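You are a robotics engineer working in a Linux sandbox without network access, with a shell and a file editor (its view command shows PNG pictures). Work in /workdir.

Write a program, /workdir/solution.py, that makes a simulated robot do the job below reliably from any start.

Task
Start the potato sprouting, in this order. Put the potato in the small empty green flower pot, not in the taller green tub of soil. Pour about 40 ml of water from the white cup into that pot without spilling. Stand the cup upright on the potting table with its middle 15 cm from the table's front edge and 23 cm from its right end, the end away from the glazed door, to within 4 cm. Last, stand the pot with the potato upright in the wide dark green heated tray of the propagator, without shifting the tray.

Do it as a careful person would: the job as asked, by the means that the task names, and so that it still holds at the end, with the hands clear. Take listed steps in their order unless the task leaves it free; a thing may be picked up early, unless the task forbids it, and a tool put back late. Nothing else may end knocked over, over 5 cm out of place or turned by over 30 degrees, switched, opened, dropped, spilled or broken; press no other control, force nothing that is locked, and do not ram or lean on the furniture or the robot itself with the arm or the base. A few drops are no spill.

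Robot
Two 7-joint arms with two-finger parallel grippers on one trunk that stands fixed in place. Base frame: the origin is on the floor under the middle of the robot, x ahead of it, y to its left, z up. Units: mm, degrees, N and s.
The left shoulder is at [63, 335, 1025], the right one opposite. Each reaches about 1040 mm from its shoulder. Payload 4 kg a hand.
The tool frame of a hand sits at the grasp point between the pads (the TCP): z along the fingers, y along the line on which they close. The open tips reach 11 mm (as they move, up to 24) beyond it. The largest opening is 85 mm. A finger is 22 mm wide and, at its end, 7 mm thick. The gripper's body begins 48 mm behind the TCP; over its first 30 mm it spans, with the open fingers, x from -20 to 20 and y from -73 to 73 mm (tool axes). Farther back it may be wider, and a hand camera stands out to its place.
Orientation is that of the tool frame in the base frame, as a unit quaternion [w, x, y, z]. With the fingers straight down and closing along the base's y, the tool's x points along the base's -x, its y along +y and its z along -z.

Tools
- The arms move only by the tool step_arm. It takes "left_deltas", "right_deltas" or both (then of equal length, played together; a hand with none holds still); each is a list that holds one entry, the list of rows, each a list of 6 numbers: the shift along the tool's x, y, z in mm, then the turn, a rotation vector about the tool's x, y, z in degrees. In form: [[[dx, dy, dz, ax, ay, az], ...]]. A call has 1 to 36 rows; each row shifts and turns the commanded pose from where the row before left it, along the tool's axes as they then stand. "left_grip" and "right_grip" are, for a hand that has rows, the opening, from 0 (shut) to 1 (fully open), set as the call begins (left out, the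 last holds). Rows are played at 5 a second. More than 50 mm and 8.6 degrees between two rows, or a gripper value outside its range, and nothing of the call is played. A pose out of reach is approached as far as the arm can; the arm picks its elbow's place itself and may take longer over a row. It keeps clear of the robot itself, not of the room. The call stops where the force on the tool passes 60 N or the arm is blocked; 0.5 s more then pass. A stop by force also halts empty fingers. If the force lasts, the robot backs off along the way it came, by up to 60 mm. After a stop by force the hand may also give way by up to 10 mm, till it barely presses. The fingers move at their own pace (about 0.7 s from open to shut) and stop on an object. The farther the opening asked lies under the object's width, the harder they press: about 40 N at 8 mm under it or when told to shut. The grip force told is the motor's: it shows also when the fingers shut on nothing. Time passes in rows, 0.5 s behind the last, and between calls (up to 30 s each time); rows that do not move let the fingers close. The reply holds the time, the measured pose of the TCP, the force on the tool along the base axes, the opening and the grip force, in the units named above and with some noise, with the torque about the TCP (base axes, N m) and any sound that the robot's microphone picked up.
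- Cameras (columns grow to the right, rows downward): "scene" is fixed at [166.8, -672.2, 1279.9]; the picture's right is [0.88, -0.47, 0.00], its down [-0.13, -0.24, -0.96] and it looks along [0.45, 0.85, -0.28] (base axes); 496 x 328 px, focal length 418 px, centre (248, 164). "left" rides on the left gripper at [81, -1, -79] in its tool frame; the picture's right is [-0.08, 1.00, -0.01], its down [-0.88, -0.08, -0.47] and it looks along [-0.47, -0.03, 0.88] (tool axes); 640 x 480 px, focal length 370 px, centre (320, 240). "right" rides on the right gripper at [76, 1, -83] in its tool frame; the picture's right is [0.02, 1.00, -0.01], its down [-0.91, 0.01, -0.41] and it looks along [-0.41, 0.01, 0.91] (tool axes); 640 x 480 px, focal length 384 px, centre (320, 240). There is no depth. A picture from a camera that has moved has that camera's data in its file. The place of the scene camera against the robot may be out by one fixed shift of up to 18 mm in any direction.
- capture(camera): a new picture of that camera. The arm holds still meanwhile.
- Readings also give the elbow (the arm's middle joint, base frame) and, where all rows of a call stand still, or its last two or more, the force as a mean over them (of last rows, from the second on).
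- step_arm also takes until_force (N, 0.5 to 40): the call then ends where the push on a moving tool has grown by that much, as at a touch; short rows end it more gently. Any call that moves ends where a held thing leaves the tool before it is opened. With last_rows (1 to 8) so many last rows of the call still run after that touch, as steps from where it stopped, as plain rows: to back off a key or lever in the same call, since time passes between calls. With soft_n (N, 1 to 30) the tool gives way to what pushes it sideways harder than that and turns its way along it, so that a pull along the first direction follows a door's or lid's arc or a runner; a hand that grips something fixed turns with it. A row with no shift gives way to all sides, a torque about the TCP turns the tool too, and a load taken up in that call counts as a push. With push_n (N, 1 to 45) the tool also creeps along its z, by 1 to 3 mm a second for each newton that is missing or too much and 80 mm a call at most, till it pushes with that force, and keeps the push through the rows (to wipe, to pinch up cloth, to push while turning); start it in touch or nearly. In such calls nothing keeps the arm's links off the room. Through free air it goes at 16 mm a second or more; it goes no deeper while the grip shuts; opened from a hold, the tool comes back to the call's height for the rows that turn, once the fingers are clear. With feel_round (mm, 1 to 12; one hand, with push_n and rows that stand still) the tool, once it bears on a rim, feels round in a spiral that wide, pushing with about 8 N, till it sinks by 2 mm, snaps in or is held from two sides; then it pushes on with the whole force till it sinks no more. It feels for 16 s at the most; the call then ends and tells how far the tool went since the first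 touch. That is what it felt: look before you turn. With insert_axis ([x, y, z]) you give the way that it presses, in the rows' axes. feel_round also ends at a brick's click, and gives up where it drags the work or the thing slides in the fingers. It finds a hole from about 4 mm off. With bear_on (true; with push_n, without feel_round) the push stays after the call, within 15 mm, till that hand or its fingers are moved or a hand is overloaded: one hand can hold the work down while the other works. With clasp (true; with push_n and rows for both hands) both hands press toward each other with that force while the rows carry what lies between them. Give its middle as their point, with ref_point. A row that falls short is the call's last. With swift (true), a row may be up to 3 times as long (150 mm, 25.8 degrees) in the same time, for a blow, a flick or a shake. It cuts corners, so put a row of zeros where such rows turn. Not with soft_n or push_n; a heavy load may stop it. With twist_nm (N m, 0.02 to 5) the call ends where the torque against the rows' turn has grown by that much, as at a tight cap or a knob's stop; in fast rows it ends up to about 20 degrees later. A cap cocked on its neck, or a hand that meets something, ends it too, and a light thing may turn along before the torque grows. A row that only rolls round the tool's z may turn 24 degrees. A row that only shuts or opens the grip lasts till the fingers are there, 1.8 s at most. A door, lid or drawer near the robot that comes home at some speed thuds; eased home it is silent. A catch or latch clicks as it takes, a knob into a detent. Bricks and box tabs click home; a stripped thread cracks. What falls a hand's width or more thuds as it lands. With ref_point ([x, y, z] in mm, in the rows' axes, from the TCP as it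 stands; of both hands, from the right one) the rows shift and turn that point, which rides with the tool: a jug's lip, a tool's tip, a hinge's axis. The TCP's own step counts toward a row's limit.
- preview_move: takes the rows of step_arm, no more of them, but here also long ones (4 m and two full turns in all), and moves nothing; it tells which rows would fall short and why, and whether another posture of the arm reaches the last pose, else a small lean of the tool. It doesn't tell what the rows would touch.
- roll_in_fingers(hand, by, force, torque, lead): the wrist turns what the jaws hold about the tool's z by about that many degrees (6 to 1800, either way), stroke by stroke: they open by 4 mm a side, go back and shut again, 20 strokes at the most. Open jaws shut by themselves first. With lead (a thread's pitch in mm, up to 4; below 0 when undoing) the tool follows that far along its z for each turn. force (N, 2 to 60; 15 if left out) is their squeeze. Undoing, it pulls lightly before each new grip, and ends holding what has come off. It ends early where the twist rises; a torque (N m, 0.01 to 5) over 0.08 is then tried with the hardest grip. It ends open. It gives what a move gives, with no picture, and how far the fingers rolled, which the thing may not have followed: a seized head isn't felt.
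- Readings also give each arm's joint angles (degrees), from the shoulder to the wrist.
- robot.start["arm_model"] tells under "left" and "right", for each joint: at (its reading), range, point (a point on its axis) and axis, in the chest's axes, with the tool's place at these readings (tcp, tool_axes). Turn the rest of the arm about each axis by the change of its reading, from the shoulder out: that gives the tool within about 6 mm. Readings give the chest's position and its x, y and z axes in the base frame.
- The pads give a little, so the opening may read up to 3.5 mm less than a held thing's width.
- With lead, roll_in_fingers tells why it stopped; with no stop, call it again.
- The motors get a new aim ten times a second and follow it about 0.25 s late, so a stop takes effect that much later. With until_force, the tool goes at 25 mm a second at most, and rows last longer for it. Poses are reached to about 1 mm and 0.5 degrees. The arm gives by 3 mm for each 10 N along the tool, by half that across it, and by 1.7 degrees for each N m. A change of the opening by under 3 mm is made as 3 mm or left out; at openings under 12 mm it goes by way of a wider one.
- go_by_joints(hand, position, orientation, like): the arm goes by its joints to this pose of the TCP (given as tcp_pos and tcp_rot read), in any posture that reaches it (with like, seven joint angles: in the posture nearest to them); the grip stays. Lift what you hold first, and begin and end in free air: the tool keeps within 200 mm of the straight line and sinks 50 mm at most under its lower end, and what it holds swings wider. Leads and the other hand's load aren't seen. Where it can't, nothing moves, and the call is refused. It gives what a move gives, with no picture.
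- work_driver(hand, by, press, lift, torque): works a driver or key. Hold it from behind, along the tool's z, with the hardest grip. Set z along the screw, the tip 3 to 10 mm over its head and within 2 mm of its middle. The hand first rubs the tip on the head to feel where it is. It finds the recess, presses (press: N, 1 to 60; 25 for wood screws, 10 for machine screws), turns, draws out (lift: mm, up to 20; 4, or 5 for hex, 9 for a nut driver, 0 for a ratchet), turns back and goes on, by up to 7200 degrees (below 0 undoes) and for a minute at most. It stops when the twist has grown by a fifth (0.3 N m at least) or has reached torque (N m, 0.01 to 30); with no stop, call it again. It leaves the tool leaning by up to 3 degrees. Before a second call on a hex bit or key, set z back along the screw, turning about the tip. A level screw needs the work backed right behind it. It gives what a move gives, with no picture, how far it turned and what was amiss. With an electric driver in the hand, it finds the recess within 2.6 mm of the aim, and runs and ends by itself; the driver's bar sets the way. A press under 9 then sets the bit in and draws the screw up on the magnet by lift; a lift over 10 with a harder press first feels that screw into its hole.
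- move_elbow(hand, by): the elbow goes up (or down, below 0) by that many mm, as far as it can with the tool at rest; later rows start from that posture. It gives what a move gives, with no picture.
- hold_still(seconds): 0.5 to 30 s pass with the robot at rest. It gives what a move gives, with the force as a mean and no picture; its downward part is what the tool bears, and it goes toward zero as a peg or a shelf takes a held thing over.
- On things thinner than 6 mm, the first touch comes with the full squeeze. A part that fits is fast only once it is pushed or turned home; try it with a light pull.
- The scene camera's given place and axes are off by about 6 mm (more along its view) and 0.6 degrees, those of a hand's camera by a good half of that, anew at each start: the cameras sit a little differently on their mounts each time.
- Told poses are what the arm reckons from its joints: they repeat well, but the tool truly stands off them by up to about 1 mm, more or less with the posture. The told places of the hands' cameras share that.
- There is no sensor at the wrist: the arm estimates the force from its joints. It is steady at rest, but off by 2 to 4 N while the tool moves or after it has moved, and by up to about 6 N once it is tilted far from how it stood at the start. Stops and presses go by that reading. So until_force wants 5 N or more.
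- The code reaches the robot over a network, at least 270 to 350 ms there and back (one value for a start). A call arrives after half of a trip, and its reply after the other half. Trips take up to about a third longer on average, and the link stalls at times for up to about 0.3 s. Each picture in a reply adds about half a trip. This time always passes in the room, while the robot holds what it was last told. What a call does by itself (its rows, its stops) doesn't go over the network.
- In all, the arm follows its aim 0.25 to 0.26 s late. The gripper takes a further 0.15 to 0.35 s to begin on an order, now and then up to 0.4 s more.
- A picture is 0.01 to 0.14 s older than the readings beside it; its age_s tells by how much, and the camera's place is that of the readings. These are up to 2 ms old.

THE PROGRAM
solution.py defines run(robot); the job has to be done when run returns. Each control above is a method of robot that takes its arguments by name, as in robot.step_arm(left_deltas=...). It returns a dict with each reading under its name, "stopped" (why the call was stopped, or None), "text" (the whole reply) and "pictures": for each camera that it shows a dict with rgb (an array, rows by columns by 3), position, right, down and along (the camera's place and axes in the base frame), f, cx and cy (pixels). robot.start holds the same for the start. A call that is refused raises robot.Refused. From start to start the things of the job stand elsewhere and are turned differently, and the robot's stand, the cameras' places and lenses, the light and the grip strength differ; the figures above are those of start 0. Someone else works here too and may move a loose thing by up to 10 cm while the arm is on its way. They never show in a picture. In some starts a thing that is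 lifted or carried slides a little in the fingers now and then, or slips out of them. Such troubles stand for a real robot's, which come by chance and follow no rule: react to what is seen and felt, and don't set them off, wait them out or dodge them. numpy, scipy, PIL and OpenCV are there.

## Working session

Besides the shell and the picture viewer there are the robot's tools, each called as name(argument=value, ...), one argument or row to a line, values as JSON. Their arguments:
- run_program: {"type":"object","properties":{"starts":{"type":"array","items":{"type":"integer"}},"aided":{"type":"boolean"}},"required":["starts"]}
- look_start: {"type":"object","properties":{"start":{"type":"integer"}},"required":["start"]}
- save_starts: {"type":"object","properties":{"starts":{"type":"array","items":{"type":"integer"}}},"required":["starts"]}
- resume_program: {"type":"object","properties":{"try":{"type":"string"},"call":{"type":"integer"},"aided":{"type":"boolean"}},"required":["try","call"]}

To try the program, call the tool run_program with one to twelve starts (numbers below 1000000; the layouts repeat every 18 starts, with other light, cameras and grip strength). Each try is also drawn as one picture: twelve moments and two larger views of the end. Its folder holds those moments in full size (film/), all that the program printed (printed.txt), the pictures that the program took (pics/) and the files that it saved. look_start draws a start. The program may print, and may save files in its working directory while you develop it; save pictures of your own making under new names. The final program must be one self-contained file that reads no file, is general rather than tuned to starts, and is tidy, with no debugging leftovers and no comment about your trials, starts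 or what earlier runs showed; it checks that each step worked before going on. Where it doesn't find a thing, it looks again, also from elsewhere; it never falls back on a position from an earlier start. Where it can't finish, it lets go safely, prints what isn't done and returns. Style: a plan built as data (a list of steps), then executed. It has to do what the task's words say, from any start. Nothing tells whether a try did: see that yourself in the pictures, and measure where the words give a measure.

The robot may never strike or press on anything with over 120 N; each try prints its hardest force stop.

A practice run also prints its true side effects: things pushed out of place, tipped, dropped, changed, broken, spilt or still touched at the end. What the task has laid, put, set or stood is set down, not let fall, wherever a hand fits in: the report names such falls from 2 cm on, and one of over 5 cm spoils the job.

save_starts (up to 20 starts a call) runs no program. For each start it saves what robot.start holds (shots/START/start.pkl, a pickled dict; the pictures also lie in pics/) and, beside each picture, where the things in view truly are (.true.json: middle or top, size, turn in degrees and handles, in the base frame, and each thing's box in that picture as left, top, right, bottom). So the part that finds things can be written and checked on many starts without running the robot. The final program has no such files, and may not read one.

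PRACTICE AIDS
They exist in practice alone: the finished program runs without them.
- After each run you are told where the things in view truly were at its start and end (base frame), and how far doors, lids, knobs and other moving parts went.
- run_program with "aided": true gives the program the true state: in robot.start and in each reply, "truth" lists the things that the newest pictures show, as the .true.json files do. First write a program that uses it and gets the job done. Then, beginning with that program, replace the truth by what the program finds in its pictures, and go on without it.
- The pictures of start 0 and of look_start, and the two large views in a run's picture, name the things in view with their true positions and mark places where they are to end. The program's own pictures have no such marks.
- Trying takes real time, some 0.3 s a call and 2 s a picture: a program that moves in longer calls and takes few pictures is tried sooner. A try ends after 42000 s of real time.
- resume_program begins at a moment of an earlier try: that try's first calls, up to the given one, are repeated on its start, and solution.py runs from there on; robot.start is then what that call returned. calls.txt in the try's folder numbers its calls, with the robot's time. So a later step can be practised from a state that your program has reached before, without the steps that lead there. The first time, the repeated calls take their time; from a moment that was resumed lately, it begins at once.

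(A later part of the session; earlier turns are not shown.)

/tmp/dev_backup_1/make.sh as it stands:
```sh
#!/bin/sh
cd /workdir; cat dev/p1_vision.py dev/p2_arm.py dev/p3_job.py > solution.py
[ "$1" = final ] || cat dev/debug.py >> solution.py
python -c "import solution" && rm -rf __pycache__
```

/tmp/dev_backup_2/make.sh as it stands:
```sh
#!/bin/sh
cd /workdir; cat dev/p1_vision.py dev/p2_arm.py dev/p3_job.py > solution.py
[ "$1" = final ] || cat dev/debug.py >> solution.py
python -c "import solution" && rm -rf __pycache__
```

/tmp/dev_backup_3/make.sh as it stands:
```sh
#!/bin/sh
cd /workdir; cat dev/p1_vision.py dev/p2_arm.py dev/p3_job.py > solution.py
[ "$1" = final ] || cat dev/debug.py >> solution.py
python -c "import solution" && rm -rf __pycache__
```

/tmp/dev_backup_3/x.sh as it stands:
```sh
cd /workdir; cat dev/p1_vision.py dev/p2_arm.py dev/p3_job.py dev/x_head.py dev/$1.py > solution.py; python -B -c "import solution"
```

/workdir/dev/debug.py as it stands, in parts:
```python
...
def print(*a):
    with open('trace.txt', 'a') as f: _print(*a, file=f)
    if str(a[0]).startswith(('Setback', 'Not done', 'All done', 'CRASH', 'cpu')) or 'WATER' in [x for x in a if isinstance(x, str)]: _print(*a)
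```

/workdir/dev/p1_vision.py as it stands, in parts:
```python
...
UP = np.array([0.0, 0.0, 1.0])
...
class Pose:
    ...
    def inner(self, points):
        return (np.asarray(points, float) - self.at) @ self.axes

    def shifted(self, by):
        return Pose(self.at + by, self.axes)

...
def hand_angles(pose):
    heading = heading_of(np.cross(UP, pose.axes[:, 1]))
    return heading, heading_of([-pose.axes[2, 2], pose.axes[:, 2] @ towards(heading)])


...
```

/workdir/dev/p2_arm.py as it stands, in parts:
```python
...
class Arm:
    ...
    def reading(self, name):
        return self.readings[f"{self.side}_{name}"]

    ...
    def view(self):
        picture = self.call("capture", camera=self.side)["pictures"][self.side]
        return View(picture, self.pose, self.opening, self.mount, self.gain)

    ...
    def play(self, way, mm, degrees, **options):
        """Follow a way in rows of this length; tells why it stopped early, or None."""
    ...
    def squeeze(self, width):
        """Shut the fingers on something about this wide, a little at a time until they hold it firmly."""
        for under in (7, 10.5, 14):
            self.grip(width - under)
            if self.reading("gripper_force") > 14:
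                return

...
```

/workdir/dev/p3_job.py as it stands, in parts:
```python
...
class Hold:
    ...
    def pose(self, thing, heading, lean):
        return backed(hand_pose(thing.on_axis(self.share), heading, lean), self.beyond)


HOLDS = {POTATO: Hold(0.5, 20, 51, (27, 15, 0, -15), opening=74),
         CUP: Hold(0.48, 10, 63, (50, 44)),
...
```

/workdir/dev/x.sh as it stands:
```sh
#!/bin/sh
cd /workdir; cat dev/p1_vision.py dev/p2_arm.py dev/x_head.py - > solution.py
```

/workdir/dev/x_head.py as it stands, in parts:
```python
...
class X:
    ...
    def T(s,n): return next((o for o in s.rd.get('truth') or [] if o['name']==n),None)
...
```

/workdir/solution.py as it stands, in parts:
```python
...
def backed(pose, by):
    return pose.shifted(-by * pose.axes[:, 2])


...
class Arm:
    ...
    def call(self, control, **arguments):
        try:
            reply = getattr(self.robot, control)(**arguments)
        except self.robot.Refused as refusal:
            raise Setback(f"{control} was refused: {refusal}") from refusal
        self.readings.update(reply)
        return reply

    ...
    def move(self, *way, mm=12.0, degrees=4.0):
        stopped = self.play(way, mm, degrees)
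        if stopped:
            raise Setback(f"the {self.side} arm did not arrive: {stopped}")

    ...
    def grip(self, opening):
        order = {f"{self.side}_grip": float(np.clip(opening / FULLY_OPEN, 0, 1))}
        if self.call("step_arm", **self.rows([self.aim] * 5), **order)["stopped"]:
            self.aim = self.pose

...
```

View /tmp/m.png

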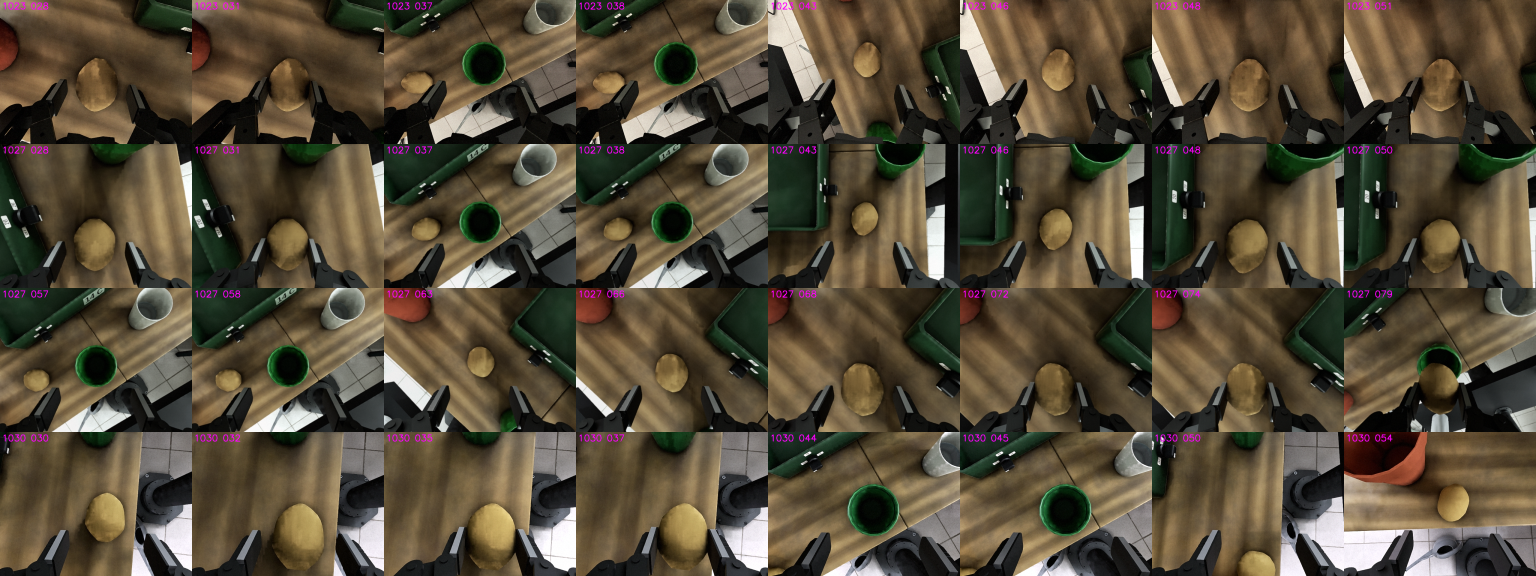

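View /workdir/runs/054_start1025/film.png

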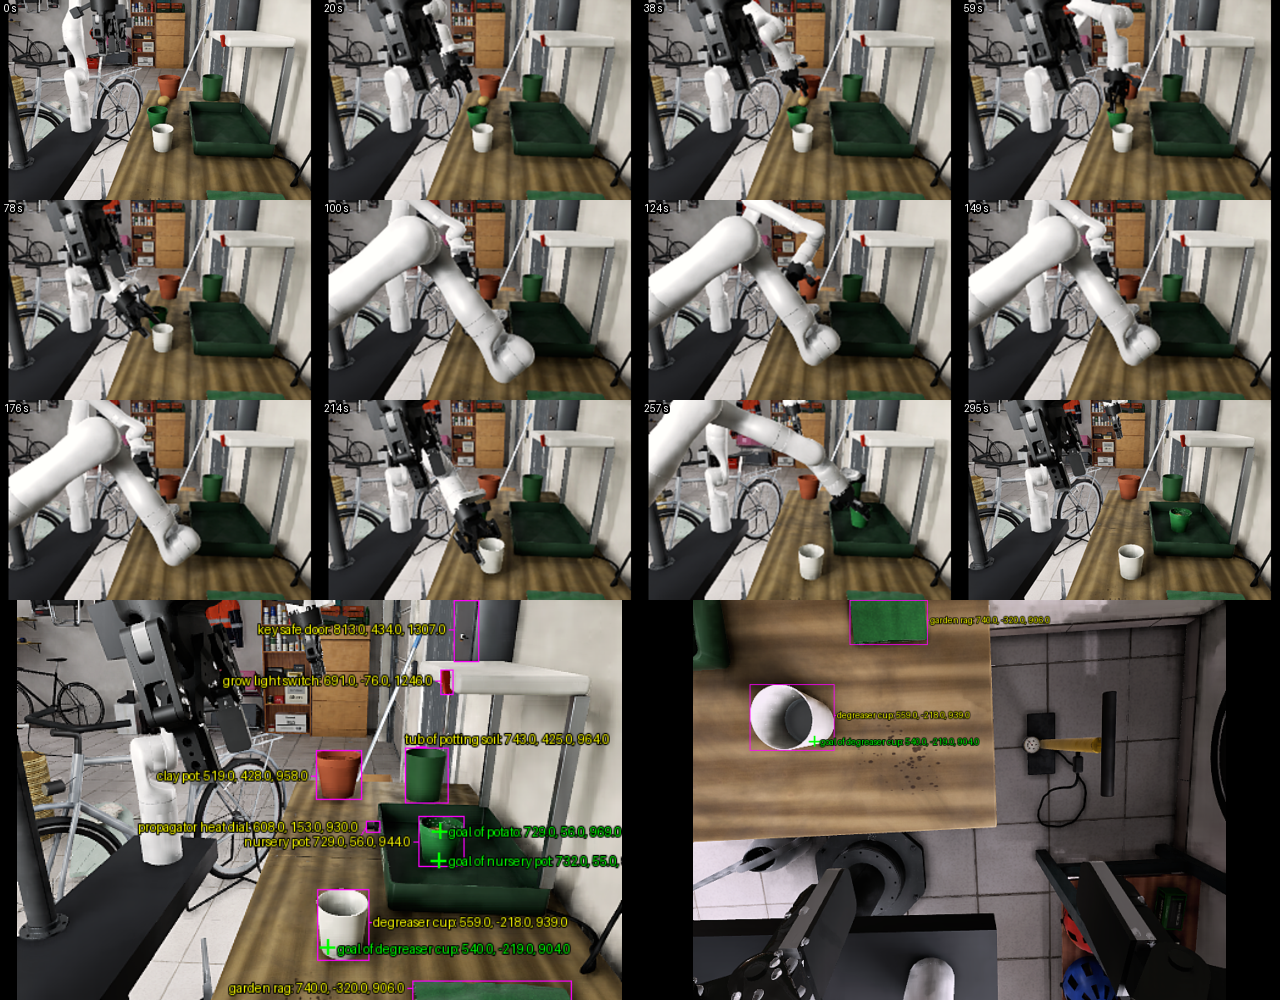

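```bash
cd /workdir; grep -c "slipped" runs/*/printed.txt | grep -v ":0" | tr '\n' ' '; ls -d runs/03[6-9]* runs/04[0-4]* runs/05[0-24]* | wc -l
sh dev/x.sh <<'E'
def run(robot):
    x=X(robot); l=x.l
    def say(w):
        l.view(); o=x.T('potato'); print(w,o and (o['centre'],o['yaw'],o['tilt'],np.round(l.pose.inner(o['centre']),1).tolist()),l.opening,l.reading('gripper_force'),l.reading('force'))
    say('start'); print(hand_angles(l.pose))
    l.squeeze(51); say('grip')
    for i in range(4):
        print(l.play([l.aim.shifted(5*UP)],6,4)); say('up')
    for i in range(3):
        print(l.play([l.aim.shifted(15*UP)],6,4)); say('up')
E
```

```text
runs/010_start3/printed.txt:1 runs/035_start12/printed.txt:1 runs/037_start11/printed.txt:3 runs/037_start14/printed.txt:4 runs/038_start20/printed.txt:1 runs/044_start1006/printed.txt:1 runs/050_start1013/printed.txt:1 runs/054_start1023/printed.txt:1 runs/054_start1027/printed.txt:2 runs/054_start1030/printed.txt:1 77
```

resume_program(
  try="054_start1027",
  call=22,
  aided=true,
)

```text
start 1027: the program ran to its end; ended at 55 s after 17 calls; force stops 0; side effects: none; picture: runs/055_start1027/film.png
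truly, at the start (base frame, mm): potato middle [514.0, 216.0, 924.0], turned 77.0 degrees; nursery pot middle [460.0, 93.0, 936.0], turned 21.0 degrees; degreaser cup middle [505.0, -65.0, 936.0], turned -55.0 degrees; potting table top top [474.0, 53.0, 900.0], turned -86.0 degrees; propagator tray top [713.0, 68.0, 904.0], turned -86.0 degrees; grow light switch middle [678.0, -65.0, 1243.0], turned to -14.0 degrees (shut -14.0, open 14.0); propagator heat dial middle [585.0, 160.0, 926.0], turned to 0.0 degrees (shut 0.0, open 180.0); clay pot middle [489.0, 442.0, 954.0], turned -75.0 degrees; heated propagator middle [723.0, 68.0, 1078.0], turned -86.0 degrees
truly, at the end (base frame, mm): potato middle [512.0, 216.0, 924.0], turned 82.0 degrees; nursery pot middle [460.0, 93.0, 936.0], turned 21.0 degrees; degreaser cup middle [505.0, -65.0, 936.0], turned -55.0 degrees; propagator tray top [713.0, 68.0, 904.0], turned -86.0 degrees; propagator heat dial middle [585.0, 160.0, 926.0], turned to 0.0 degrees (shut 0.0, open 180.0); clay pot middle [489.0, 442.0, 954.0], turned -75.0 degrees; tub of potting soil middle [705.0, 446.0, 961.0], turned -60.0 degrees; heated propagator middle [723.0, 68.0, 1078.0], turned -86.0 degrees; garden rag middle [737.0, -307.0, 902.0], its own corners [[644.0, -271.0, 901.0], [645.0, -272.0, 903.0], [822.0, -264.0, 903.0], [823.0, -262.0, 901.0]], 57% lying open
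truly, parts that move: grow light switch turns from -14 (shut) to 14 (open) degrees: -14 at the start, -14 to -14 on the way, -14 at the end; propagator heat dial turns from 0 (shut) to 180 (open) degrees: 0 at the start, 0 to 0 on the way, 0 at the end; chervil drawer slides from 0 (shut) to 115 (open) mm: 0 at the start, 0 to 0 on the way, 0 at the end; cress drawer slides from 0 (shut) to 115 (open) mm: 0 at the start, 0 to 0 on the way, 0 at the end
start ([514.0, 216.0, 924.0], 77.0, 3, [-0.2, -0.6, 20.7]) 74.4 0.1 [1.1, -0.3, -0.1]
(-104.03134843355257, 15.084130030316132)
grip ([513.0, 216.0, 924.0], 77.0, 3, [-0.2, 0.6, 21.5]) 50.8 14.2 [0.4, 0.0, 2.2]
None
up ([513.0, 215.0, 924.0], 82.0, 4, [0.0, 0.1, 26.2]) 46.4 5.2 [0.5, 1.6, 1.0]
stopped in row 1 (left hand): the held thing left the tool; the commanded pose is now the measured one
up ([512.0, 216.0, 924.0], 82.0, 3, [-2.8, 1.5, 30.9]) 44.4 0.0 [0.8, 0.4, -0.7]
None
up ([512.0, 216.0, 924.0], 82.0, 3, [-3.5, 1.8, 35.7]) 44.4 0.1 [0.9, 1.2, -0.7]
None
up ([512.0, 216.0, 924.0], 82.0, 3, [-4.7, 1.3, 40.9]) 44.4 0.2 [-0.3, 1.0, -0.3]
None
up ([512.0, 216.0, 924.0], 82.0, 3, [-8.7, 1.8, 55.5]) 44.4 0.0 [-0.3, 1.0, 0.5]
None
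up ([512.0, 216.0, 924.0], 82.0, 3, [-13.0, 2.3, 69.8]) 44.4 0.0 [0.5, -0.4, -0.9]
None
up ([512.0, 216.0, 924.0], 82.0, 3, [-16.3, 1.8, 83.9]) 44.4 0.1 [0.5, -0.1, -0.7]
```

```bash
cd /workdir; cat dev/fall.py | head -30; cp /tmp/solution_v2.py solution.py; python dev/fall.py 052 2>&1 | cut -c1-200; rm -rf __pycache__
sh dev/x.sh <<'E'
def run(robot):
    x=X(robot); l=x.l
    def say(w):
        l.view(); o=x.T('potato'); print(w,o and (o['centre'],o['yaw'],o['tilt'],np.round(l.pose.inner(o['centre']),1).tolist()),l.opening,l.reading('gripper_force'))
    home=l.aim
    for deeper in (5,4,3,2,1):
        at=backed(home,-deeper); l.move(at,mm=3)
        l.squeeze(51); say(f'deeper {deeper}')
        l.play([at.shifted(20*UP)],6,4); say('   up')
        l.play([at.shifted([15,30,20]),at.shifted([-15,0,25]),at.shifted(20*UP)],15,4); l.call('hold_still',seconds=10); say('   moved')
        l.play([at],4,4); l.grip(74)
E
```

```text
import sys; sys.path.insert(0,'/workdir/dev')
from util import *
for run in sorted(sum([glob.glob(f'/workdir/runs/{a}*') for a in sys.argv[1:]],[])):
    L=pickle.load(open(run+'/log.pkl','rb')); R={}; rel=None; after=None
    for i,(t,r) in enumerate(L):
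        R.update(r); T={o['name']:o for o in r.get('truth') or []}
        if 'nursery pot' in T: pot=T['nursery pot']
        if 'potato' in T:
            p=T['potato']; d=np.array(p['centre'])-pot['centre']+[0,0,36]
            if np.hypot(*d[:2])<15 and R['left_gripper_force']>6 and d[2]<100 and after is None: rel=(i,d,p['tilt'],round(R['left_tcp_pos'][2]-pot['centre'][2]-36,1),np.round(hand_angles(toolpose(R,'left'))),R['left_gripper_width'])
            elif rel and after is None and d[2]<55: after=(i,d,p['tilt'])
    print(run[-11:],rel,after,rel and after and rel[1][2]-after[1][2])
2_start1001 (32, array([ 1.,  0., 73.]), 17, 20.7, array([-30.,   0.]), 52.0) (33, array([ 0.,  3., 32.]), 43) 41.0
52_start300 (32, array([ 2., -1., 72.]), 27, 20.9, array([-30.,  -0.]), 52.5) (33, array([-1.,  0., 31.]), 45) 41.0
52_start301 (34, array([-1., -2., 73.]), 27, 22.3, array([-30.,  -0.]), 54.0) (35, array([-1.,  1., 31.]), 46) 42.0
52_start302 (48, array([-1.,  0., 73.]), 26, 21.4, array([-30.,  -0.]), 50.5) (49, array([ 2.,  0., 32.]), 72) 41.0
52_start303 (46, array([ 1., -1., 73.]), 52, 21.4, array([-30.,  -0.]), 53.6) (47, array([ 0.,  2., 32.]), 98) 41.0
52_start304 (32, array([-1., -1., 72.]), 22, 22.9, array([-30.,  15.]), 47.3) (33, array([ 3.,  1., 31.]), 38) 41.0
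52_start305 (32, array([ 2.,  0., 73.]), 25, 21.2, array([-30.,   0.]), 52.4) (33, array([-2., -1., 32.]), 59) 41.0
52_start306 (33, array([ 2.,  2., 72.]), 23, 24.2, array([-30.,  15.]), 47.1) (34, array([ 2.,  1., 32.]), 47) 40.0
52_start307 (32, array([ 1.,  0., 73.]), 23, 20.9, array([-30.,  -5.]), 52.0) (33, array([-3.,  0., 32.]), 38) 41.0
52_start308 (32, array([ 1., -1., 72.]), 15, 20.3, array([-30.,  -0.]), 52.5) (33, array([-2.,  0., 31.]), 45) 41.0
52_start309 (35, array([ 2., -1., 72.]), 54, 20.3, array([-30.,  -0.]), 50.4) (36, array([-1.,  1., 39.]), 58) 33.0
52_start310 (32, array([-1., -1., 74.]), 30, 20.9, array([-30.,  -0.]), 52.1) (33, array([-1.,  2., 33.]), 84) 41.0
```

resume_program(
  try="054_start1027",
  call=22,
  aided=true,
)

```text
start 1027: the program ran to its end; ended at 160 s after 50 calls; force stops 0; side effects: none; picture: runs/056_start1027/film.png
truly, at the start (base frame, mm): potato middle [514.0, 216.0, 924.0], turned 77.0 degrees; nursery pot middle [460.0, 93.0, 936.0], turned 21.0 degrees; degreaser cup middle [505.0, -65.0, 936.0], turned -55.0 degrees; potting table top top [474.0, 53.0, 900.0], turned -86.0 degrees; propagator tray top [713.0, 68.0, 904.0], turned -86.0 degrees; grow light switch middle [678.0, -65.0, 1243.0], turned to -14.0 degrees (shut -14.0, open 14.0); propagator heat dial middle [585.0, 160.0, 926.0], turned to 0.0 degrees (shut 0.0, open 180.0); clay pot middle [489.0, 442.0, 954.0], turned -75.0 degrees; heated propagator middle [723.0, 68.0, 1078.0], turned -86.0 degrees
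truly, at the end (base frame, mm): potato middle [513.0, 215.0, 924.0], turned 77.0 degrees; nursery pot middle [460.0, 93.0, 936.0], turned 21.0 degrees; degreaser cup middle [505.0, -65.0, 936.0], turned -55.0 degrees; propagator tray top [713.0, 68.0, 904.0], turned -86.0 degrees; propagator heat dial middle [585.0, 160.0, 926.0], turned to 0.0 degrees (shut 0.0, open 180.0); clay pot middle [489.0, 442.0, 954.0], turned -75.0 degrees; tub of potting soil middle [705.0, 446.0, 961.0], turned -60.0 degrees; heated propagator middle [723.0, 68.0, 1078.0], turned -86.0 degrees; grow light switch middle [678.0, -65.0, 1243.0], turned to -14.0 degrees (shut -14.0, open 14.0); garden rag middle [737.0, -307.0, 902.0], its own corners [[644.0, -271.0, 901.0], [645.0, -272.0, 903.0], [822.0, -264.0, 903.0], [823.0, -262.0, 901.0]], 57% lying open; chervil drawer middle [856.0, -622.0, 1246.0], slid to 0.0 (shut 0.0, open 115.0); cress drawer middle [856.0, -622.0, 1174.0], slid to 0.0 (shut 0.0, open 115.0)
truly, parts that move: grow light switch turns from -14 (shut) to 14 (open) degrees: -14 at the start, -14 to -14 on the way, -14 at the end; propagator heat dial turns from 0 (shut) to 180 (open) degrees: 0 at the start, 0 to 0 on the way, 0 at the end; chervil drawer slides from 0 (shut) to 115 (open) mm: 0 at the start, 0 to 0 on the way, 0 at the end; cress drawer slides from 0 (shut) to 115 (open) mm: 0 at the start, 0 to 0 on the way, 0 at the end
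deeper 5 ([514.0, 216.0, 924.0], 77.0, 3, [-0.1, -0.1, 16.0]) 52.8 22.0
   up ([514.0, 216.0, 943.0], 77.0, 3, [-0.8, -0.3, 16.8]) 52.8 22.3
   moved ([514.0, 216.0, 943.0], 77.0, 3, [-0.7, -0.1, 16.8]) 52.8 21.8
deeper 4 ([514.0, 215.0, 924.0], 77.0, 3, [0.6, -0.3, 16.6]) 52.8 22.2
   up ([514.0, 215.0, 944.0], 77.0, 3, [1.0, -0.9, 16.6]) 52.8 22.1
   moved ([513.0, 215.0, 944.0], 77.0, 3, [1.1, 0.1, 16.4]) 52.8 21.7
deeper 3 ([513.0, 215.0, 924.0], 77.0, 3, [0.4, 0.2, 17.4]) 52.8 19.6
   up ([513.0, 215.0, 943.0], 77.0, 3, [0.6, 0.2, 18.1]) 52.8 20.2
   moved ([513.0, 215.0, 943.0], 77.0, 3, [0.2, 0.6, 17.2]) 52.4 19.0
deeper 2 ([513.0, 215.0, 924.0], 77.0, 3, [0.3, 0.7, 17.8]) 52.8 20.6
   up ([513.0, 215.0, 944.0], 77.0, 3, [0.3, 0.4, 17.9]) 52.8 20.1
   moved ([513.0, 215.0, 943.0], 77.0, 3, [0.3, 0.1, 18.4]) 52.8 19.7
deeper 1 ([513.0, 215.0, 924.0], 77.0, 3, [0.2, 0.1, 17.9]) 52.4 19.7
   up ([513.0, 215.0, 944.0], 77.0, 3, [0.8, 0.3, 18.8]) 52.4 19.7
   moved ([513.0, 215.0, 944.0], 77.0, 3, [0.1, 0.2, 17.6]) 52.4 20.0
```

```bash
cd /workdir; sed -i 's/POTATO: Hold(0.5, 20, 51/POTATO: Hold(0.5, 16, 51/' dev/p3_job.py; grep -n "POTATO: Hold" dev/p3_job.py; sh dev/make.sh; echo 'del PLAN[4:]' >> solution.py
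```

```text
226:HOLDS = {POTATO: Hold(0.5, 16, 51, (27, 15, 0, -15), opening=74),
```

run_program(
  starts=[1023,1027,1030,1006,304,306,311,312,313,314],
  aided=true,
)

```text
start 1023: the program ran to its end; ended at 71 s after 38 calls; force stops 0; side effects: none; picture: runs/057_start1023/film.png
truly, at the start (base frame, mm): potato middle [510.0, 255.0, 926.0], turned 11.0 degrees; nursery pot middle [463.0, 93.0, 938.0], turned 133.0 degrees; degreaser cup middle [496.0, -62.0, 937.0], turned 90.0 degrees; potting table top top [480.0, 51.0, 902.0], turned -88.0 degrees; propagator tray top [720.0, 58.0, 906.0], turned -88.0 degrees; grow light switch middle [680.0, -73.0, 1244.0], turned to -14.0 degrees (shut -14.0, open 14.0); propagator heat dial middle [595.0, 154.0, 928.0], turned to 0.0 degrees (shut 0.0, open 180.0); clay pot middle [513.0, 428.0, 956.0], turned -120.0 degrees; heated propagator middle [730.0, 58.0, 1080.0], turned -88.0 degrees
truly, at the end (base frame, mm): potato middle [463.0, 93.0, 933.0], turned -49.0 degrees; nursery pot middle [464.0, 93.0, 938.0], turned 136.0 degrees; degreaser cup middle [496.0, -62.0, 937.0], turned 90.0 degrees; propagator tray top [720.0, 58.0, 906.0], turned -88.0 degrees; propagator heat dial middle [595.0, 154.0, 928.0], turned to 0.0 degrees (shut 0.0, open 180.0); clay pot middle [513.0, 428.0, 956.0], turned -120.0 degrees; heated propagator middle [730.0, 58.0, 1080.0], turned -88.0 degrees; grow light switch middle [680.0, -73.0, 1244.0], turned to -14.0 degrees (shut -14.0, open 14.0); garden rag middle [731.0, -317.0, 904.0], its own corners [[640.0, -278.0, 903.0], [640.0, -279.0, 905.0], [818.0, -277.0, 905.0], [819.0, -276.0, 903.0]], 57% lying open; chervil drawer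 middle [840.0, -636.0, 1247.0], slid to 0.0 (shut 0.0, open 115.0); cress drawer middle [840.0, -636.0, 1175.0], slid to 0.0 (shut 0.0, open 115.0); tub of potting soil middle [719.0, 435.0, 962.0], turned -128.0 degrees; poppy drawer middle [840.0, -636.0, 1319.0], slid to 0.0 (shut 0.0, open 115.0)
truly, parts that move: grow light switch turns from -14 (shut) to 14 (open) degrees: -14 at the start, -14 to -14 on the way, -14 at the end; propagator heat dial turns from 0 (shut) to 180 (open) degrees: 0 at the start, 0 to 0 on the way, 0 at the end; chervil drawer slides from 0 (shut) to 115 (open) mm: 0 at the start, 0 to 0 on the way, 0 at the end; cress drawer slides from 0 (shut) to 115 (open) mm: 0 at the start, 0 to 0 on the way, 0 at the end; poppy drawer slides from 0 (shut) to 115 (open) mm: 0 at the start, 0 to 0 on the way, 0 at the end
cpu 8 #38 t69 water [] z [900.9]

start 1027: the program ran to its end; ended at 69 s after 38 calls; force stops 0; side effects: none; picture: runs/057_start1027/film.png
truly, at the start (base frame, mm): potato middle [514.0, 216.0, 924.0], turned 77.0 degrees; nursery pot middle [460.0, 93.0, 936.0], turned 21.0 degrees; degreaser cup middle [505.0, -65.0, 936.0], turned -55.0 degrees; potting table top top [474.0, 53.0, 900.0], turned -86.0 degrees; propagator tray top [713.0, 68.0, 904.0], turned -86.0 degrees; grow light switch middle [678.0, -65.0, 1243.0], turned to -14.0 degrees (shut -14.0, open 14.0); propagator heat dial middle [585.0, 160.0, 926.0], turned to 0.0 degrees (shut 0.0, open 180.0); clay pot middle [489.0, 442.0, 954.0], turned -75.0 degrees; heated propagator middle [723.0, 68.0, 1078.0], turned -86.0 degrees
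truly, at the end (base frame, mm): potato middle [463.0, 85.0, 932.0], turned 102.0 degrees; nursery pot middle [463.0, 83.0, 936.0], turned 12.0 degrees; degreaser cup middle [505.0, -65.0, 936.0], turned -55.0 degrees; potting table top top [474.0, 53.0, 900.0], turned -86.0 degrees; propagator tray top [713.0, 68.0, 904.0], turned -86.0 degrees; propagator heat dial middle [585.0, 160.0, 926.0], turned to 0.0 degrees (shut 0.0, open 180.0); heated propagator middle [723.0, 68.0, 1078.0], turned -86.0 degrees; clay pot middle [489.0, 442.0, 954.0], turned -75.0 degrees; grow light switch middle [678.0, -65.0, 1243.0], turned to -14.0 degrees (shut -14.0, open 14.0); garden rag middle [737.0, -307.0, 902.0], its own corners [[644.0, -271.0, 901.0], [645.0, -272.0, 903.0], [822.0, -264.0, 903.0], [823.0, -262.0, 901.0]], 57% lying open; chervil drawer middle [856.0, -622.0, 1246.0], slid to 0.0 (shut 0.0, open 115.0); cress drawer middle [856.0, -622.0, 1174.0], slid to 0.0 (shut 0.0, open 115.0); tub of potting soil middle [705.0, 446.0, 961.0], turned -60.0 degrees
truly, parts that move: grow light switch turns from -14 (shut) to 14 (open) degrees: -14 at the start, -14 to -14 on the way, -14 at the end; propagator heat dial turns from 0 (shut) to 180 (open) degrees: 0 at the start, 0 to 0 on the way, 0 at the end; chervil drawer slides from 0 (shut) to 115 (open) mm: 0 at the start, 0 to 0 on the way, 0 at the end; cress drawer slides from 0 (shut) to 115 (open) mm: 0 at the start, 0 to 0 on the way, 0 at the end
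cpu 8 #38 t68 water [] z [899.8]

start 1030: the program ran to its end; ended at 78 s after 44 calls; force stops 0; side effects: none; picture: runs/057_start1030/film.png
truly, at the start (base frame, mm): potato middle [514.0, 247.0, 928.0], turned -114.0 degrees; nursery pot middle [506.0, 30.0, 940.0], turned 141.0 degrees; degreaser cup middle [515.0, -138.0, 940.0], turned -93.0 degrees; potting table top top [521.0, -18.0, 904.0], turned -93.0 degrees; propagator tray top [761.0, -31.0, 908.0], turned -93.0 degrees; grow light switch middle [710.0, -159.0, 1247.0], turned to -14.0 degrees (shut -14.0, open 14.0); propagator heat dial middle [645.0, 75.0, 930.0], turned to 0.0 degrees (shut 0.0, open 180.0); clay pot middle [577.0, 353.0, 958.0], turned -125.0 degrees
truly, at the end (base frame, mm): potato middle [503.0, 31.0, 936.0], turned 143.0 degrees; nursery pot middle [505.0, 29.0, 940.0], turned 141.0 degrees; degreaser cup middle [515.0, -138.0, 940.0], turned -93.0 degrees; potting table top top [521.0, -18.0, 904.0], turned -93.0 degrees; propagator tray top [761.0, -31.0, 908.0], turned -93.0 degrees; propagator heat dial middle [645.0, 75.0, 930.0], turned to 0.0 degrees (shut 0.0, open 180.0); clay pot middle [577.0, 353.0, 958.0], turned -125.0 degrees; grow light switch middle [710.0, -159.0, 1247.0], turned to -14.0 degrees (shut -14.0, open 14.0); heated propagator middle [771.0, -32.0, 1082.0], turned -93.0 degrees; garden rag middle [740.0, -406.0, 906.0], its own corners [[653.0, -360.0, 905.0], [653.0, -361.0, 907.0], [830.0, -374.0, 907.0], [831.0, -372.0, 905.0]], 57% lying open; tub of potting soil middle [798.0, 350.0, 964.0], turned -111.0 degrees
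truly, parts that move: grow light switch turns from -14 (shut) to 14 (open) degrees: -14 at the start, -14 to -14 on the way, -14 at the end; propagator heat dial turns from 0 (shut) to 180 (open) degrees: 0 at the start, 0 to 0 on the way, 0 at the end; key safe door turns from 0 (shut) to 110 (open) degrees: 0 at the start, 0 to 0 on the way, 0 at the end
Setback: the pot is not under the potato.
cpu 8 #44 t77 water [] z [903.5]

start 1006: the program ran to its end; ended at 66 s after 38 calls; force stops 0; side effects: none; picture: runs/057_start1006/film.png
truly, at the start (base frame, mm): potato middle [541.0, 257.0, 931.0], turned -31.0 degrees; nursery pot middle [482.0, 25.0, 943.0], turned -146.0 degrees; degreaser cup middle [469.0, -114.0, 942.0], turned -94.0 degrees; potting table top top [477.0, 5.0, 907.0], turned -94.0 degrees; propagator tray top [716.0, -9.0, 911.0], turned -94.0 degrees; grow light switch middle [665.0, -136.0, 1249.0], turned to -14.0 degrees (shut -14.0, open 14.0); propagator heat dial middle [600.0, 98.0, 933.0], turned to 0.0 degrees (shut 0.0, open 180.0); clay pot middle [530.0, 397.0, 961.0], turned -87.0 degrees; heated propagator middle [726.0, -10.0, 1085.0], turned -94.0 degrees
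truly, at the end (base frame, mm): potato middle [485.0, 26.0, 939.0], turned 42.0 degrees; nursery pot middle [482.0, 25.0, 943.0], turned -155.0 degrees; degreaser cup middle [469.0, -114.0, 942.0], turned -94.0 degrees; potting table top top [477.0, 5.0, 907.0], turned -94.0 degrees; propagator tray top [716.0, -9.0, 911.0], turned -94.0 degrees; propagator heat dial middle [600.0, 98.0, 933.0], turned to 0.0 degrees (shut 0.0, open 180.0); heated propagator middle [726.0, -10.0, 1085.0], turned -94.0 degrees; grow light switch middle [665.0, -136.0, 1249.0], turned to -14.0 degrees (shut -14.0, open 14.0); clay pot middle [530.0, 397.0, 961.0], turned -87.0 degrees; garden rag middle [693.0, -384.0, 909.0], its own corners [[606.0, -337.0, 908.0], [606.0, -338.0, 910.0], [783.0, -352.0, 910.0], [784.0, -351.0, 908.0]], 57% lying open; heated propagator plug middle [867.0, -319.0, 1087.0], turned -94.0 degrees; chervil drawer middle [772.0, -712.0, 1252.0], slid to 0.0 (shut 0.0, open 115.0); cress drawer middle [772.0, -712.0, 1180.0], slid to 0.0 (shut 0.0, open 115.0); poppy drawer middle [772.0, -712.0, 1324.0], slid to 0.0 (shut 0.0, open 115.0); tub of potting soil middle [745.0, 370.0, 967.0], turned -96.0 degrees
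truly, parts that move: grow light switch turns from -14 (shut) to 14 (open) degrees: -14 at the start, -14 to -14 on the way, -14 at the end; propagator heat dial turns from 0 (shut) to 180 (open) degrees: 0 at the start, 0 to 0 on the way, 0 at the end; chervil drawer slides from 0 (shut) to 115 (open) mm: 0 at the start, 0 to 0 on the way, 0 at the end; cress drawer slides from 0 (shut) to 115 (open) mm: 0 at the start, 0 to 0 on the way, 0 at the end; poppy drawer slides from 0 (shut) to 115 (open) mm: 0 at the start, 0 to 0 on the way, 0 at the end
cpu 7 #38 t65 water [] z [905.6]

start 304: the program ran to its end; ended at 68 s after 38 calls; force stops 0; side effects: none; picture: runs/057_start304/film.png
truly, at the start (base frame, mm): potato middle [541.0, 257.0, 931.0], turned -31.0 degrees; nursery pot middle [482.0, 25.0, 943.0], turned -146.0 degrees; degreaser cup middle [469.0, -114.0, 942.0], turned -94.0 degrees; potting table top top [477.0, 5.0, 907.0], turned -94.0 degrees; propagator tray top [716.0, -9.0, 911.0], turned -94.0 degrees; grow light switch middle [665.0, -136.0, 1249.0], turned to -14.0 degrees (shut -14.0, open 14.0); propagator heat dial middle [600.0, 98.0, 933.0], turned to 0.0 degrees (shut 0.0, open 180.0); clay pot middle [530.0, 397.0, 961.0], turned -87.0 degrees
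truly, at the end (base frame, mm): potato middle [482.0, 24.0, 939.0], turned -16.0 degrees; nursery pot middle [481.0, 26.0, 943.0], turned -147.0 degrees; degreaser cup middle [469.0, -114.0, 942.0], turned -94.0 degrees; propagator tray top [716.0, -9.0, 911.0], turned -94.0 degrees; propagator heat dial middle [600.0, 98.0, 933.0], turned to 0.0 degrees (shut 0.0, open 180.0); heated propagator middle [726.0, -10.0, 1085.0], turned -94.0 degrees; grow light switch middle [665.0, -136.0, 1249.0], turned to -14.0 degrees (shut -14.0, open 14.0); clay pot middle [530.0, 397.0, 961.0], turned -87.0 degrees; garden rag middle [693.0, -384.0, 909.0], its own corners [[606.0, -337.0, 908.0], [606.0, -338.0, 910.0], [783.0, -352.0, 910.0], [784.0, -351.0, 908.0]], 57% lying open; chervil drawer middle [772.0, -712.0, 1252.0], slid to 0.0 (shut 0.0, open 115.0); cress drawer middle [772.0, -712.0, 1180.0], slid to 0.0 (shut 0.0, open 115.0); tub of potting soil middle [745.0, 370.0, 967.0], turned -96.0 degrees
truly, parts that move: grow light switch turns from -14 (shut) to 14 (open) degrees: -14 at the start, -14 to -14 on the way, -14 at the end; propagator heat dial turns from 0 (shut) to 180 (open) degrees: 0 at the start, 0 to 0 on the way, 0 at the end; chervil drawer slides from 0 (shut) to 115 (open) mm: 0 at the start, 0 to 0 on the way, 0 at the end; cress drawer slides from 0 (shut) to 115 (open) mm: 0 at the start, 0 to 0 on the way, 0 at the end
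cpu 8 #38 t67 water [] z [906.0]

start 306: the program ran to its end; ended at 68 s after 38 calls; force stops 0; side effects: none; picture: runs/057_start306/film.png
truly, at the start (base frame, mm): potato middle [539.0, 281.0, 926.0], turned -36.0 degrees; nursery pot middle [499.0, 46.0, 938.0], turned 30.0 degrees; degreaser cup middle [511.0, -105.0, 938.0], turned 27.0 degrees; potting table top top [512.0, 32.0, 902.0], turned -89.0 degrees; propagator tray top [752.0, 35.0, 906.0], turned -89.0 degrees; grow light switch middle [710.0, -95.0, 1245.0], turned to -14.0 degrees (shut -14.0, open 14.0); clay pot middle [539.0, 417.0, 956.0], turned -77.0 degrees; propagator heat dial middle [629.0, 134.0, 928.0], turned to 0.0 degrees (shut 0.0, open 180.0)
truly, at the end (base frame, mm): potato middle [500.0, 43.0, 936.0], turned -23.0 degrees; nursery pot middle [498.0, 44.0, 938.0], turned 28.0 degrees; degreaser cup middle [511.0, -105.0, 938.0], turned 27.0 degrees; propagator tray top [752.0, 35.0, 906.0], turned -89.0 degrees; propagator heat dial middle [629.0, 134.0, 928.0], turned to 0.0 degrees (shut 0.0, open 180.0); heated propagator middle [762.0, 36.0, 1080.0], turned -89.0 degrees; grow light switch middle [710.0, -95.0, 1245.0], turned to -14.0 degrees (shut -14.0, open 14.0); clay pot middle [539.0, 417.0, 956.0], turned -77.0 degrees; garden rag middle [756.0, -340.0, 904.0], its own corners [[666.0, -300.0, 903.0], [667.0, -301.0, 905.0], [844.0, -302.0, 905.0], [845.0, -300.0, 903.0]], 57% lying open
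truly, parts that move: grow light switch turns from -14 (shut) to 14 (open) degrees: -14 at the start, -14 to -14 on the way, -14 at the end; propagator heat dial turns from 0 (shut) to 180 (open) degrees: 0 at the start, 0 to 0 on the way, 0 at the end; key safe door turns from 0 (shut) to 110 (open) degrees: 0 at the start, 0 to 0 on the way, 0 at the end
cpu 7 #38 t67 water [] z [899.9]

start 311: the program ran to its end; ended at 70 s after 38 calls; force stops 0; side effects: none; picture: runs/057_start311/film.png
truly, at the start (base frame, mm): potato middle [432.0, 265.0, 927.0], turned 0.0 degrees; nursery pot middle [497.0, 87.0, 939.0], turned 154.0 degrees; degreaser cup middle [494.0, -44.0, 938.0], turned -88.0 degrees; potting table top top [489.0, 76.0, 903.0], turned -88.0 degrees; propagator tray top [729.0, 85.0, 907.0], turned -88.0 degrees; grow light switch middle [691.0, -47.0, 1245.0], turned to -14.0 degrees (shut -14.0, open 14.0); propagator heat dial middle [604.0, 180.0, 929.0], turned to 0.0 degrees (shut 0.0, open 180.0); clay pot middle [514.0, 446.0, 957.0], turned -146.0 degrees; heated propagator middle [739.0, 85.0, 1081.0], turned -88.0 degrees
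truly, at the end (base frame, mm): potato middle [497.0, 78.0, 934.0], turned 33.0 degrees; nursery pot middle [496.0, 82.0, 939.0], turned 154.0 degrees; degreaser cup middle [494.0, -44.0, 938.0], turned -88.0 degrees; potting table top top [489.0, 76.0, 903.0], turned -88.0 degrees; propagator tray top [729.0, 85.0, 907.0], turned -88.0 degrees; propagator heat dial middle [604.0, 180.0, 929.0], turned to 0.0 degrees (shut 0.0, open 180.0); heated propagator middle [739.0, 85.0, 1081.0], turned -88.0 degrees; grow light switch middle [691.0, -47.0, 1245.0], turned to -14.0 degrees (shut -14.0, open 14.0); clay pot middle [514.0, 446.0, 957.0], turned -146.0 degrees; chervil drawer middle [855.0, -609.0, 1248.0], slid to 0.0 (shut 0.0, open 115.0); garden rag middle [743.0, -290.0, 905.0], its own corners [[652.0, -253.0, 904.0], [653.0, -254.0, 906.0], [830.0, -250.0, 906.0], [831.0, -248.0, 904.0]], 57% lying open; cress drawer middle [855.0, -609.0, 1176.0], slid to 0.0 (shut 0.0, open 115.0)
truly, parts that move: grow light switch turns from -14 (shut) to 14 (open) degrees: -14 at the start, -14 to -14 on the way, -14 at the end; propagator heat dial turns from 0 (shut) to 180 (open) degrees: 0 at the start, 0 to 0 on the way, 0 at the end; chervil drawer slides from 0 (shut) to 115 (open) mm: 0 at the start, 0 to 0 on the way, 0 at the end; cress drawer slides from 0 (shut) to 115 (open) mm: 0 at the start, 0 to 0 on the way, 0 at the end
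cpu 8 #38 t68 water [] z [902.4]

start 312: the program ran to its end; ended at 88 s after 52 calls; force stops 0; side effects: none; picture: runs/057_start312/film.png
truly, at the start (base frame, mm): potato middle [462.0, 211.0, 914.0], turned 121.0 degrees; nursery pot middle [495.0, 40.0, 926.0], turned -94.0 degrees; degreaser cup middle [475.0, -100.0, 926.0], turned -7.0 degrees; potting table top top [494.0, 10.0, 890.0], turned -94.0 degrees; propagator tray top [733.0, -5.0, 894.0], turned -94.0 degrees; grow light switch middle [682.0, -132.0, 1233.0], turned to -14.0 degrees (shut -14.0, open 14.0); propagator heat dial middle [618.0, 103.0, 916.0], turned to 0.0 degrees (shut 0.0, open 180.0); clay pot middle [538.0, 395.0, 944.0], turned -108.0 degrees; heated propagator middle [743.0, -5.0, 1068.0], turned -94.0 degrees
truly, at the end (base frame, mm): potato middle [495.0, 42.0, 921.0], turned 167.0 degrees; nursery pot middle [494.0, 41.0, 926.0], turned -97.0 degrees; degreaser cup middle [475.0, -100.0, 926.0], turned -7.0 degrees; potting table top top [494.0, 10.0, 890.0], turned -94.0 degrees; propagator tray top [733.0, -5.0, 894.0], turned -94.0 degrees; propagator heat dial middle [618.0, 103.0, 916.0], turned to 0.0 degrees (shut 0.0, open 180.0); heated propagator middle [743.0, -5.0, 1068.0], turned -94.0 degrees; grow light switch middle [682.0, -132.0, 1233.0], turned to -14.0 degrees (shut -14.0, open 14.0); clay pot middle [538.0, 395.0, 944.0], turned -108.0 degrees; garden rag middle [709.0, -379.0, 892.0], its own corners [[622.0, -333.0, 891.0], [623.0, -334.0, 893.0], [800.0, -348.0, 893.0], [801.0, -346.0, 891.0]], 57% lying open; chervil drawer middle [789.0, -707.0, 1236.0], slid to 0.0 (shut 0.0, open 115.0); cress drawer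 middle [789.0, -707.0, 1164.0], slid to 0.0 (shut 0.0, open 115.0); heated propagator plug middle [883.0, -315.0, 1070.0], turned -94.0 degrees; tub of potting soil middle [770.0, 368.0, 950.0], turned -142.0 degrees; poppy drawer middle [789.0, -707.0, 1308.0], slid to 0.0 (shut 0.0, open 115.0)
truly, parts that move: grow light switch turns from -14 (shut) to 14 (open) degrees: -14 at the start, -14 to -14 on the way, -14 at the end; propagator heat dial turns from 0 (shut) to 180 (open) degrees: 0 at the start, 0 to 0 on the way, 0 at the end; chervil drawer slides from 0 (shut) to 115 (open) mm: 0 at the start, 0 to 0 on the way, 0 at the end; cress drawer slides from 0 (shut) to 115 (open) mm: 0 at the start, 0 to 0 on the way, 0 at the end; poppy drawer slides from 0 (shut) to 115 (open) mm: 0 at the start, 0 to 0 on the way, 0 at the end
Setback: the potato is not in front of the fingers.
cpu 9 #52 t86 water [] z [889.3]

start 313: the program ran to its end; ended at 67 s after 38 calls; force stops 0; side effects: none; picture: runs/057_start313/film.png
truly, at the start (base frame, mm): potato middle [443.0, 206.0, 924.0], turned -25.0 degrees; nursery pot middle [449.0, 77.0, 937.0], turned -94.0 degrees; degreaser cup middle [425.0, -69.0, 936.0], turned 129.0 degrees; potting table top top [446.0, 47.0, 901.0], turned -94.0 degrees; propagator tray top [686.0, 29.0, 905.0], turned -94.0 degrees; grow light switch middle [632.0, -97.0, 1243.0], turned to -14.0 degrees (shut -14.0, open 14.0); propagator heat dial middle [572.0, 138.0, 927.0], turned to 0.0 degrees (shut 0.0, open 180.0); clay pot middle [494.0, 421.0, 955.0], turned -81.0 degrees; heated propagator middle [696.0, 28.0, 1078.0], turned -94.0 degrees
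truly, at the end (base frame, mm): potato middle [448.0, 69.0, 934.0], turned 23.0 degrees; nursery pot middle [449.0, 68.0, 937.0], turned -101.0 degrees; degreaser cup middle [425.0, -69.0, 936.0], turned 129.0 degrees; propagator tray top [686.0, 29.0, 905.0], turned -94.0 degrees; propagator heat dial middle [572.0, 138.0, 927.0], turned to 0.0 degrees (shut 0.0, open 180.0); heated propagator middle [696.0, 28.0, 1078.0], turned -94.0 degrees; grow light switch middle [632.0, -97.0, 1243.0], turned to -14.0 degrees (shut -14.0, open 14.0); clay pot middle [494.0, 421.0, 955.0], turned -81.0 degrees; chervil drawer middle [731.0, -674.0, 1246.0], slid to 0.0 (shut 0.0, open 115.0); garden rag middle [657.0, -345.0, 902.0], its own corners [[570.0, -297.0, 902.0], [571.0, -298.0, 903.0], [747.0, -315.0, 903.0], [748.0, -313.0, 902.0]], 57% lying open; poppy drawer middle [731.0, -674.0, 1318.0], slid to 0.0 (shut 0.0, open 115.0); heated propagator plug middle [831.0, -283.0, 1081.0], turned -94.0 degrees; tub of potting soil middle [726.0, 408.0, 961.0], turned -89.0 degrees
truly, parts that move: grow light switch turns from -14 (shut) to 14 (open) degrees: -14 at the start, -14 to -14 on the way, -14 at the end; propagator heat dial turns from 0 (shut) to 180 (open) degrees: 0 at the start, 0 to 0 on the way, 0 at the end; chervil drawer slides from 0 (shut) to 115 (open) mm: 0 at the start, 0 to 0 on the way, 0 at the end; poppy drawer slides from 0 (shut) to 115 (open) mm: 0 at the start, 0 to 0 on the way, 0 at the end; key safe door turns from 0 (shut) to 110 (open) degrees: 0 at the start, 0 to 0 on the way, 0 at the end
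cpu 8 #38 t66 water [] z [900.4]

start 314: the program ran to its end; ended at 67 s after 38 calls; force stops 0; side effects: none; picture: runs/057_start314/film.png
truly, at the start (base frame, mm): potato middle [375.0, 259.0, 914.0], turned 101.0 degrees; nursery pot middle [419.0, 107.0, 926.0], turned 138.0 degrees; degreaser cup middle [461.0, -68.0, 926.0], turned 59.0 degrees; potting table top top [431.0, 68.0, 891.0], turned -87.0 degrees; propagator tray top [671.0, 78.0, 894.0], turned -87.0 degrees; grow light switch middle [633.0, -53.0, 1233.0], turned to -14.0 degrees (shut -14.0, open 14.0); propagator heat dial middle [545.0, 173.0, 916.0], turned to 0.0 degrees (shut 0.0, open 180.0); clay pot middle [450.0, 438.0, 944.0], turned -93.0 degrees; heated propagator middle [681.0, 79.0, 1068.0], turned -87.0 degrees; key safe door middle [744.0, 459.0, 1293.0], turned to 0.0 degrees (shut 0.0, open 110.0); tub of potting soil middle [672.0, 471.0, 951.0], turned -128.0 degrees
truly, at the end (base frame, mm): potato middle [415.0, 110.0, 923.0], turned 149.0 degrees; nursery pot middle [418.0, 109.0, 926.0], turned 141.0 degrees; degreaser cup middle [461.0, -68.0, 926.0], turned 59.0 degrees; potting table top top [431.0, 68.0, 891.0], turned -87.0 degrees; propagator tray top [671.0, 78.0, 894.0], turned -87.0 degrees; propagator heat dial middle [545.0, 173.0, 916.0], turned to 0.0 degrees (shut 0.0, open 180.0); clay pot middle [450.0, 438.0, 944.0], turned -93.0 degrees; heated propagator middle [681.0, 79.0, 1068.0], turned -87.0 degrees; garden rag middle [687.0, -297.0, 892.0], its own corners [[596.0, -259.0, 891.0], [596.0, -260.0, 893.0], [774.0, -256.0, 893.0], [774.0, -254.0, 891.0]], 57% lying open; heated propagator plug middle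 [853.0, -214.0, 1070.0], turned -87.0 degrees
truly, parts that move: grow light switch turns from -14 (shut) to 14 (open) degrees: -14 at the start, -14 to -14 on the way, -14 at the end; propagator heat dial turns from 0 (shut) to 180 (open) degrees: 0 at the start, 0 to 0 on the way, 0 at the end; key safe door turns from 0 (shut) to 110 (open) degrees: 0 at the start, 0 to 0 on the way, 0 at the end; third code wheel turns from 0 (shut) to 240 (open) degrees: 0 at the start, 0 to 0 on the way, 0 at the end; second code wheel turns from 0 (shut) to 240 (open) degrees: 0 at the start, 0 to 0 on the way, 0 at the end
cpu 7 #38 t66 water [] z [889.6]
```

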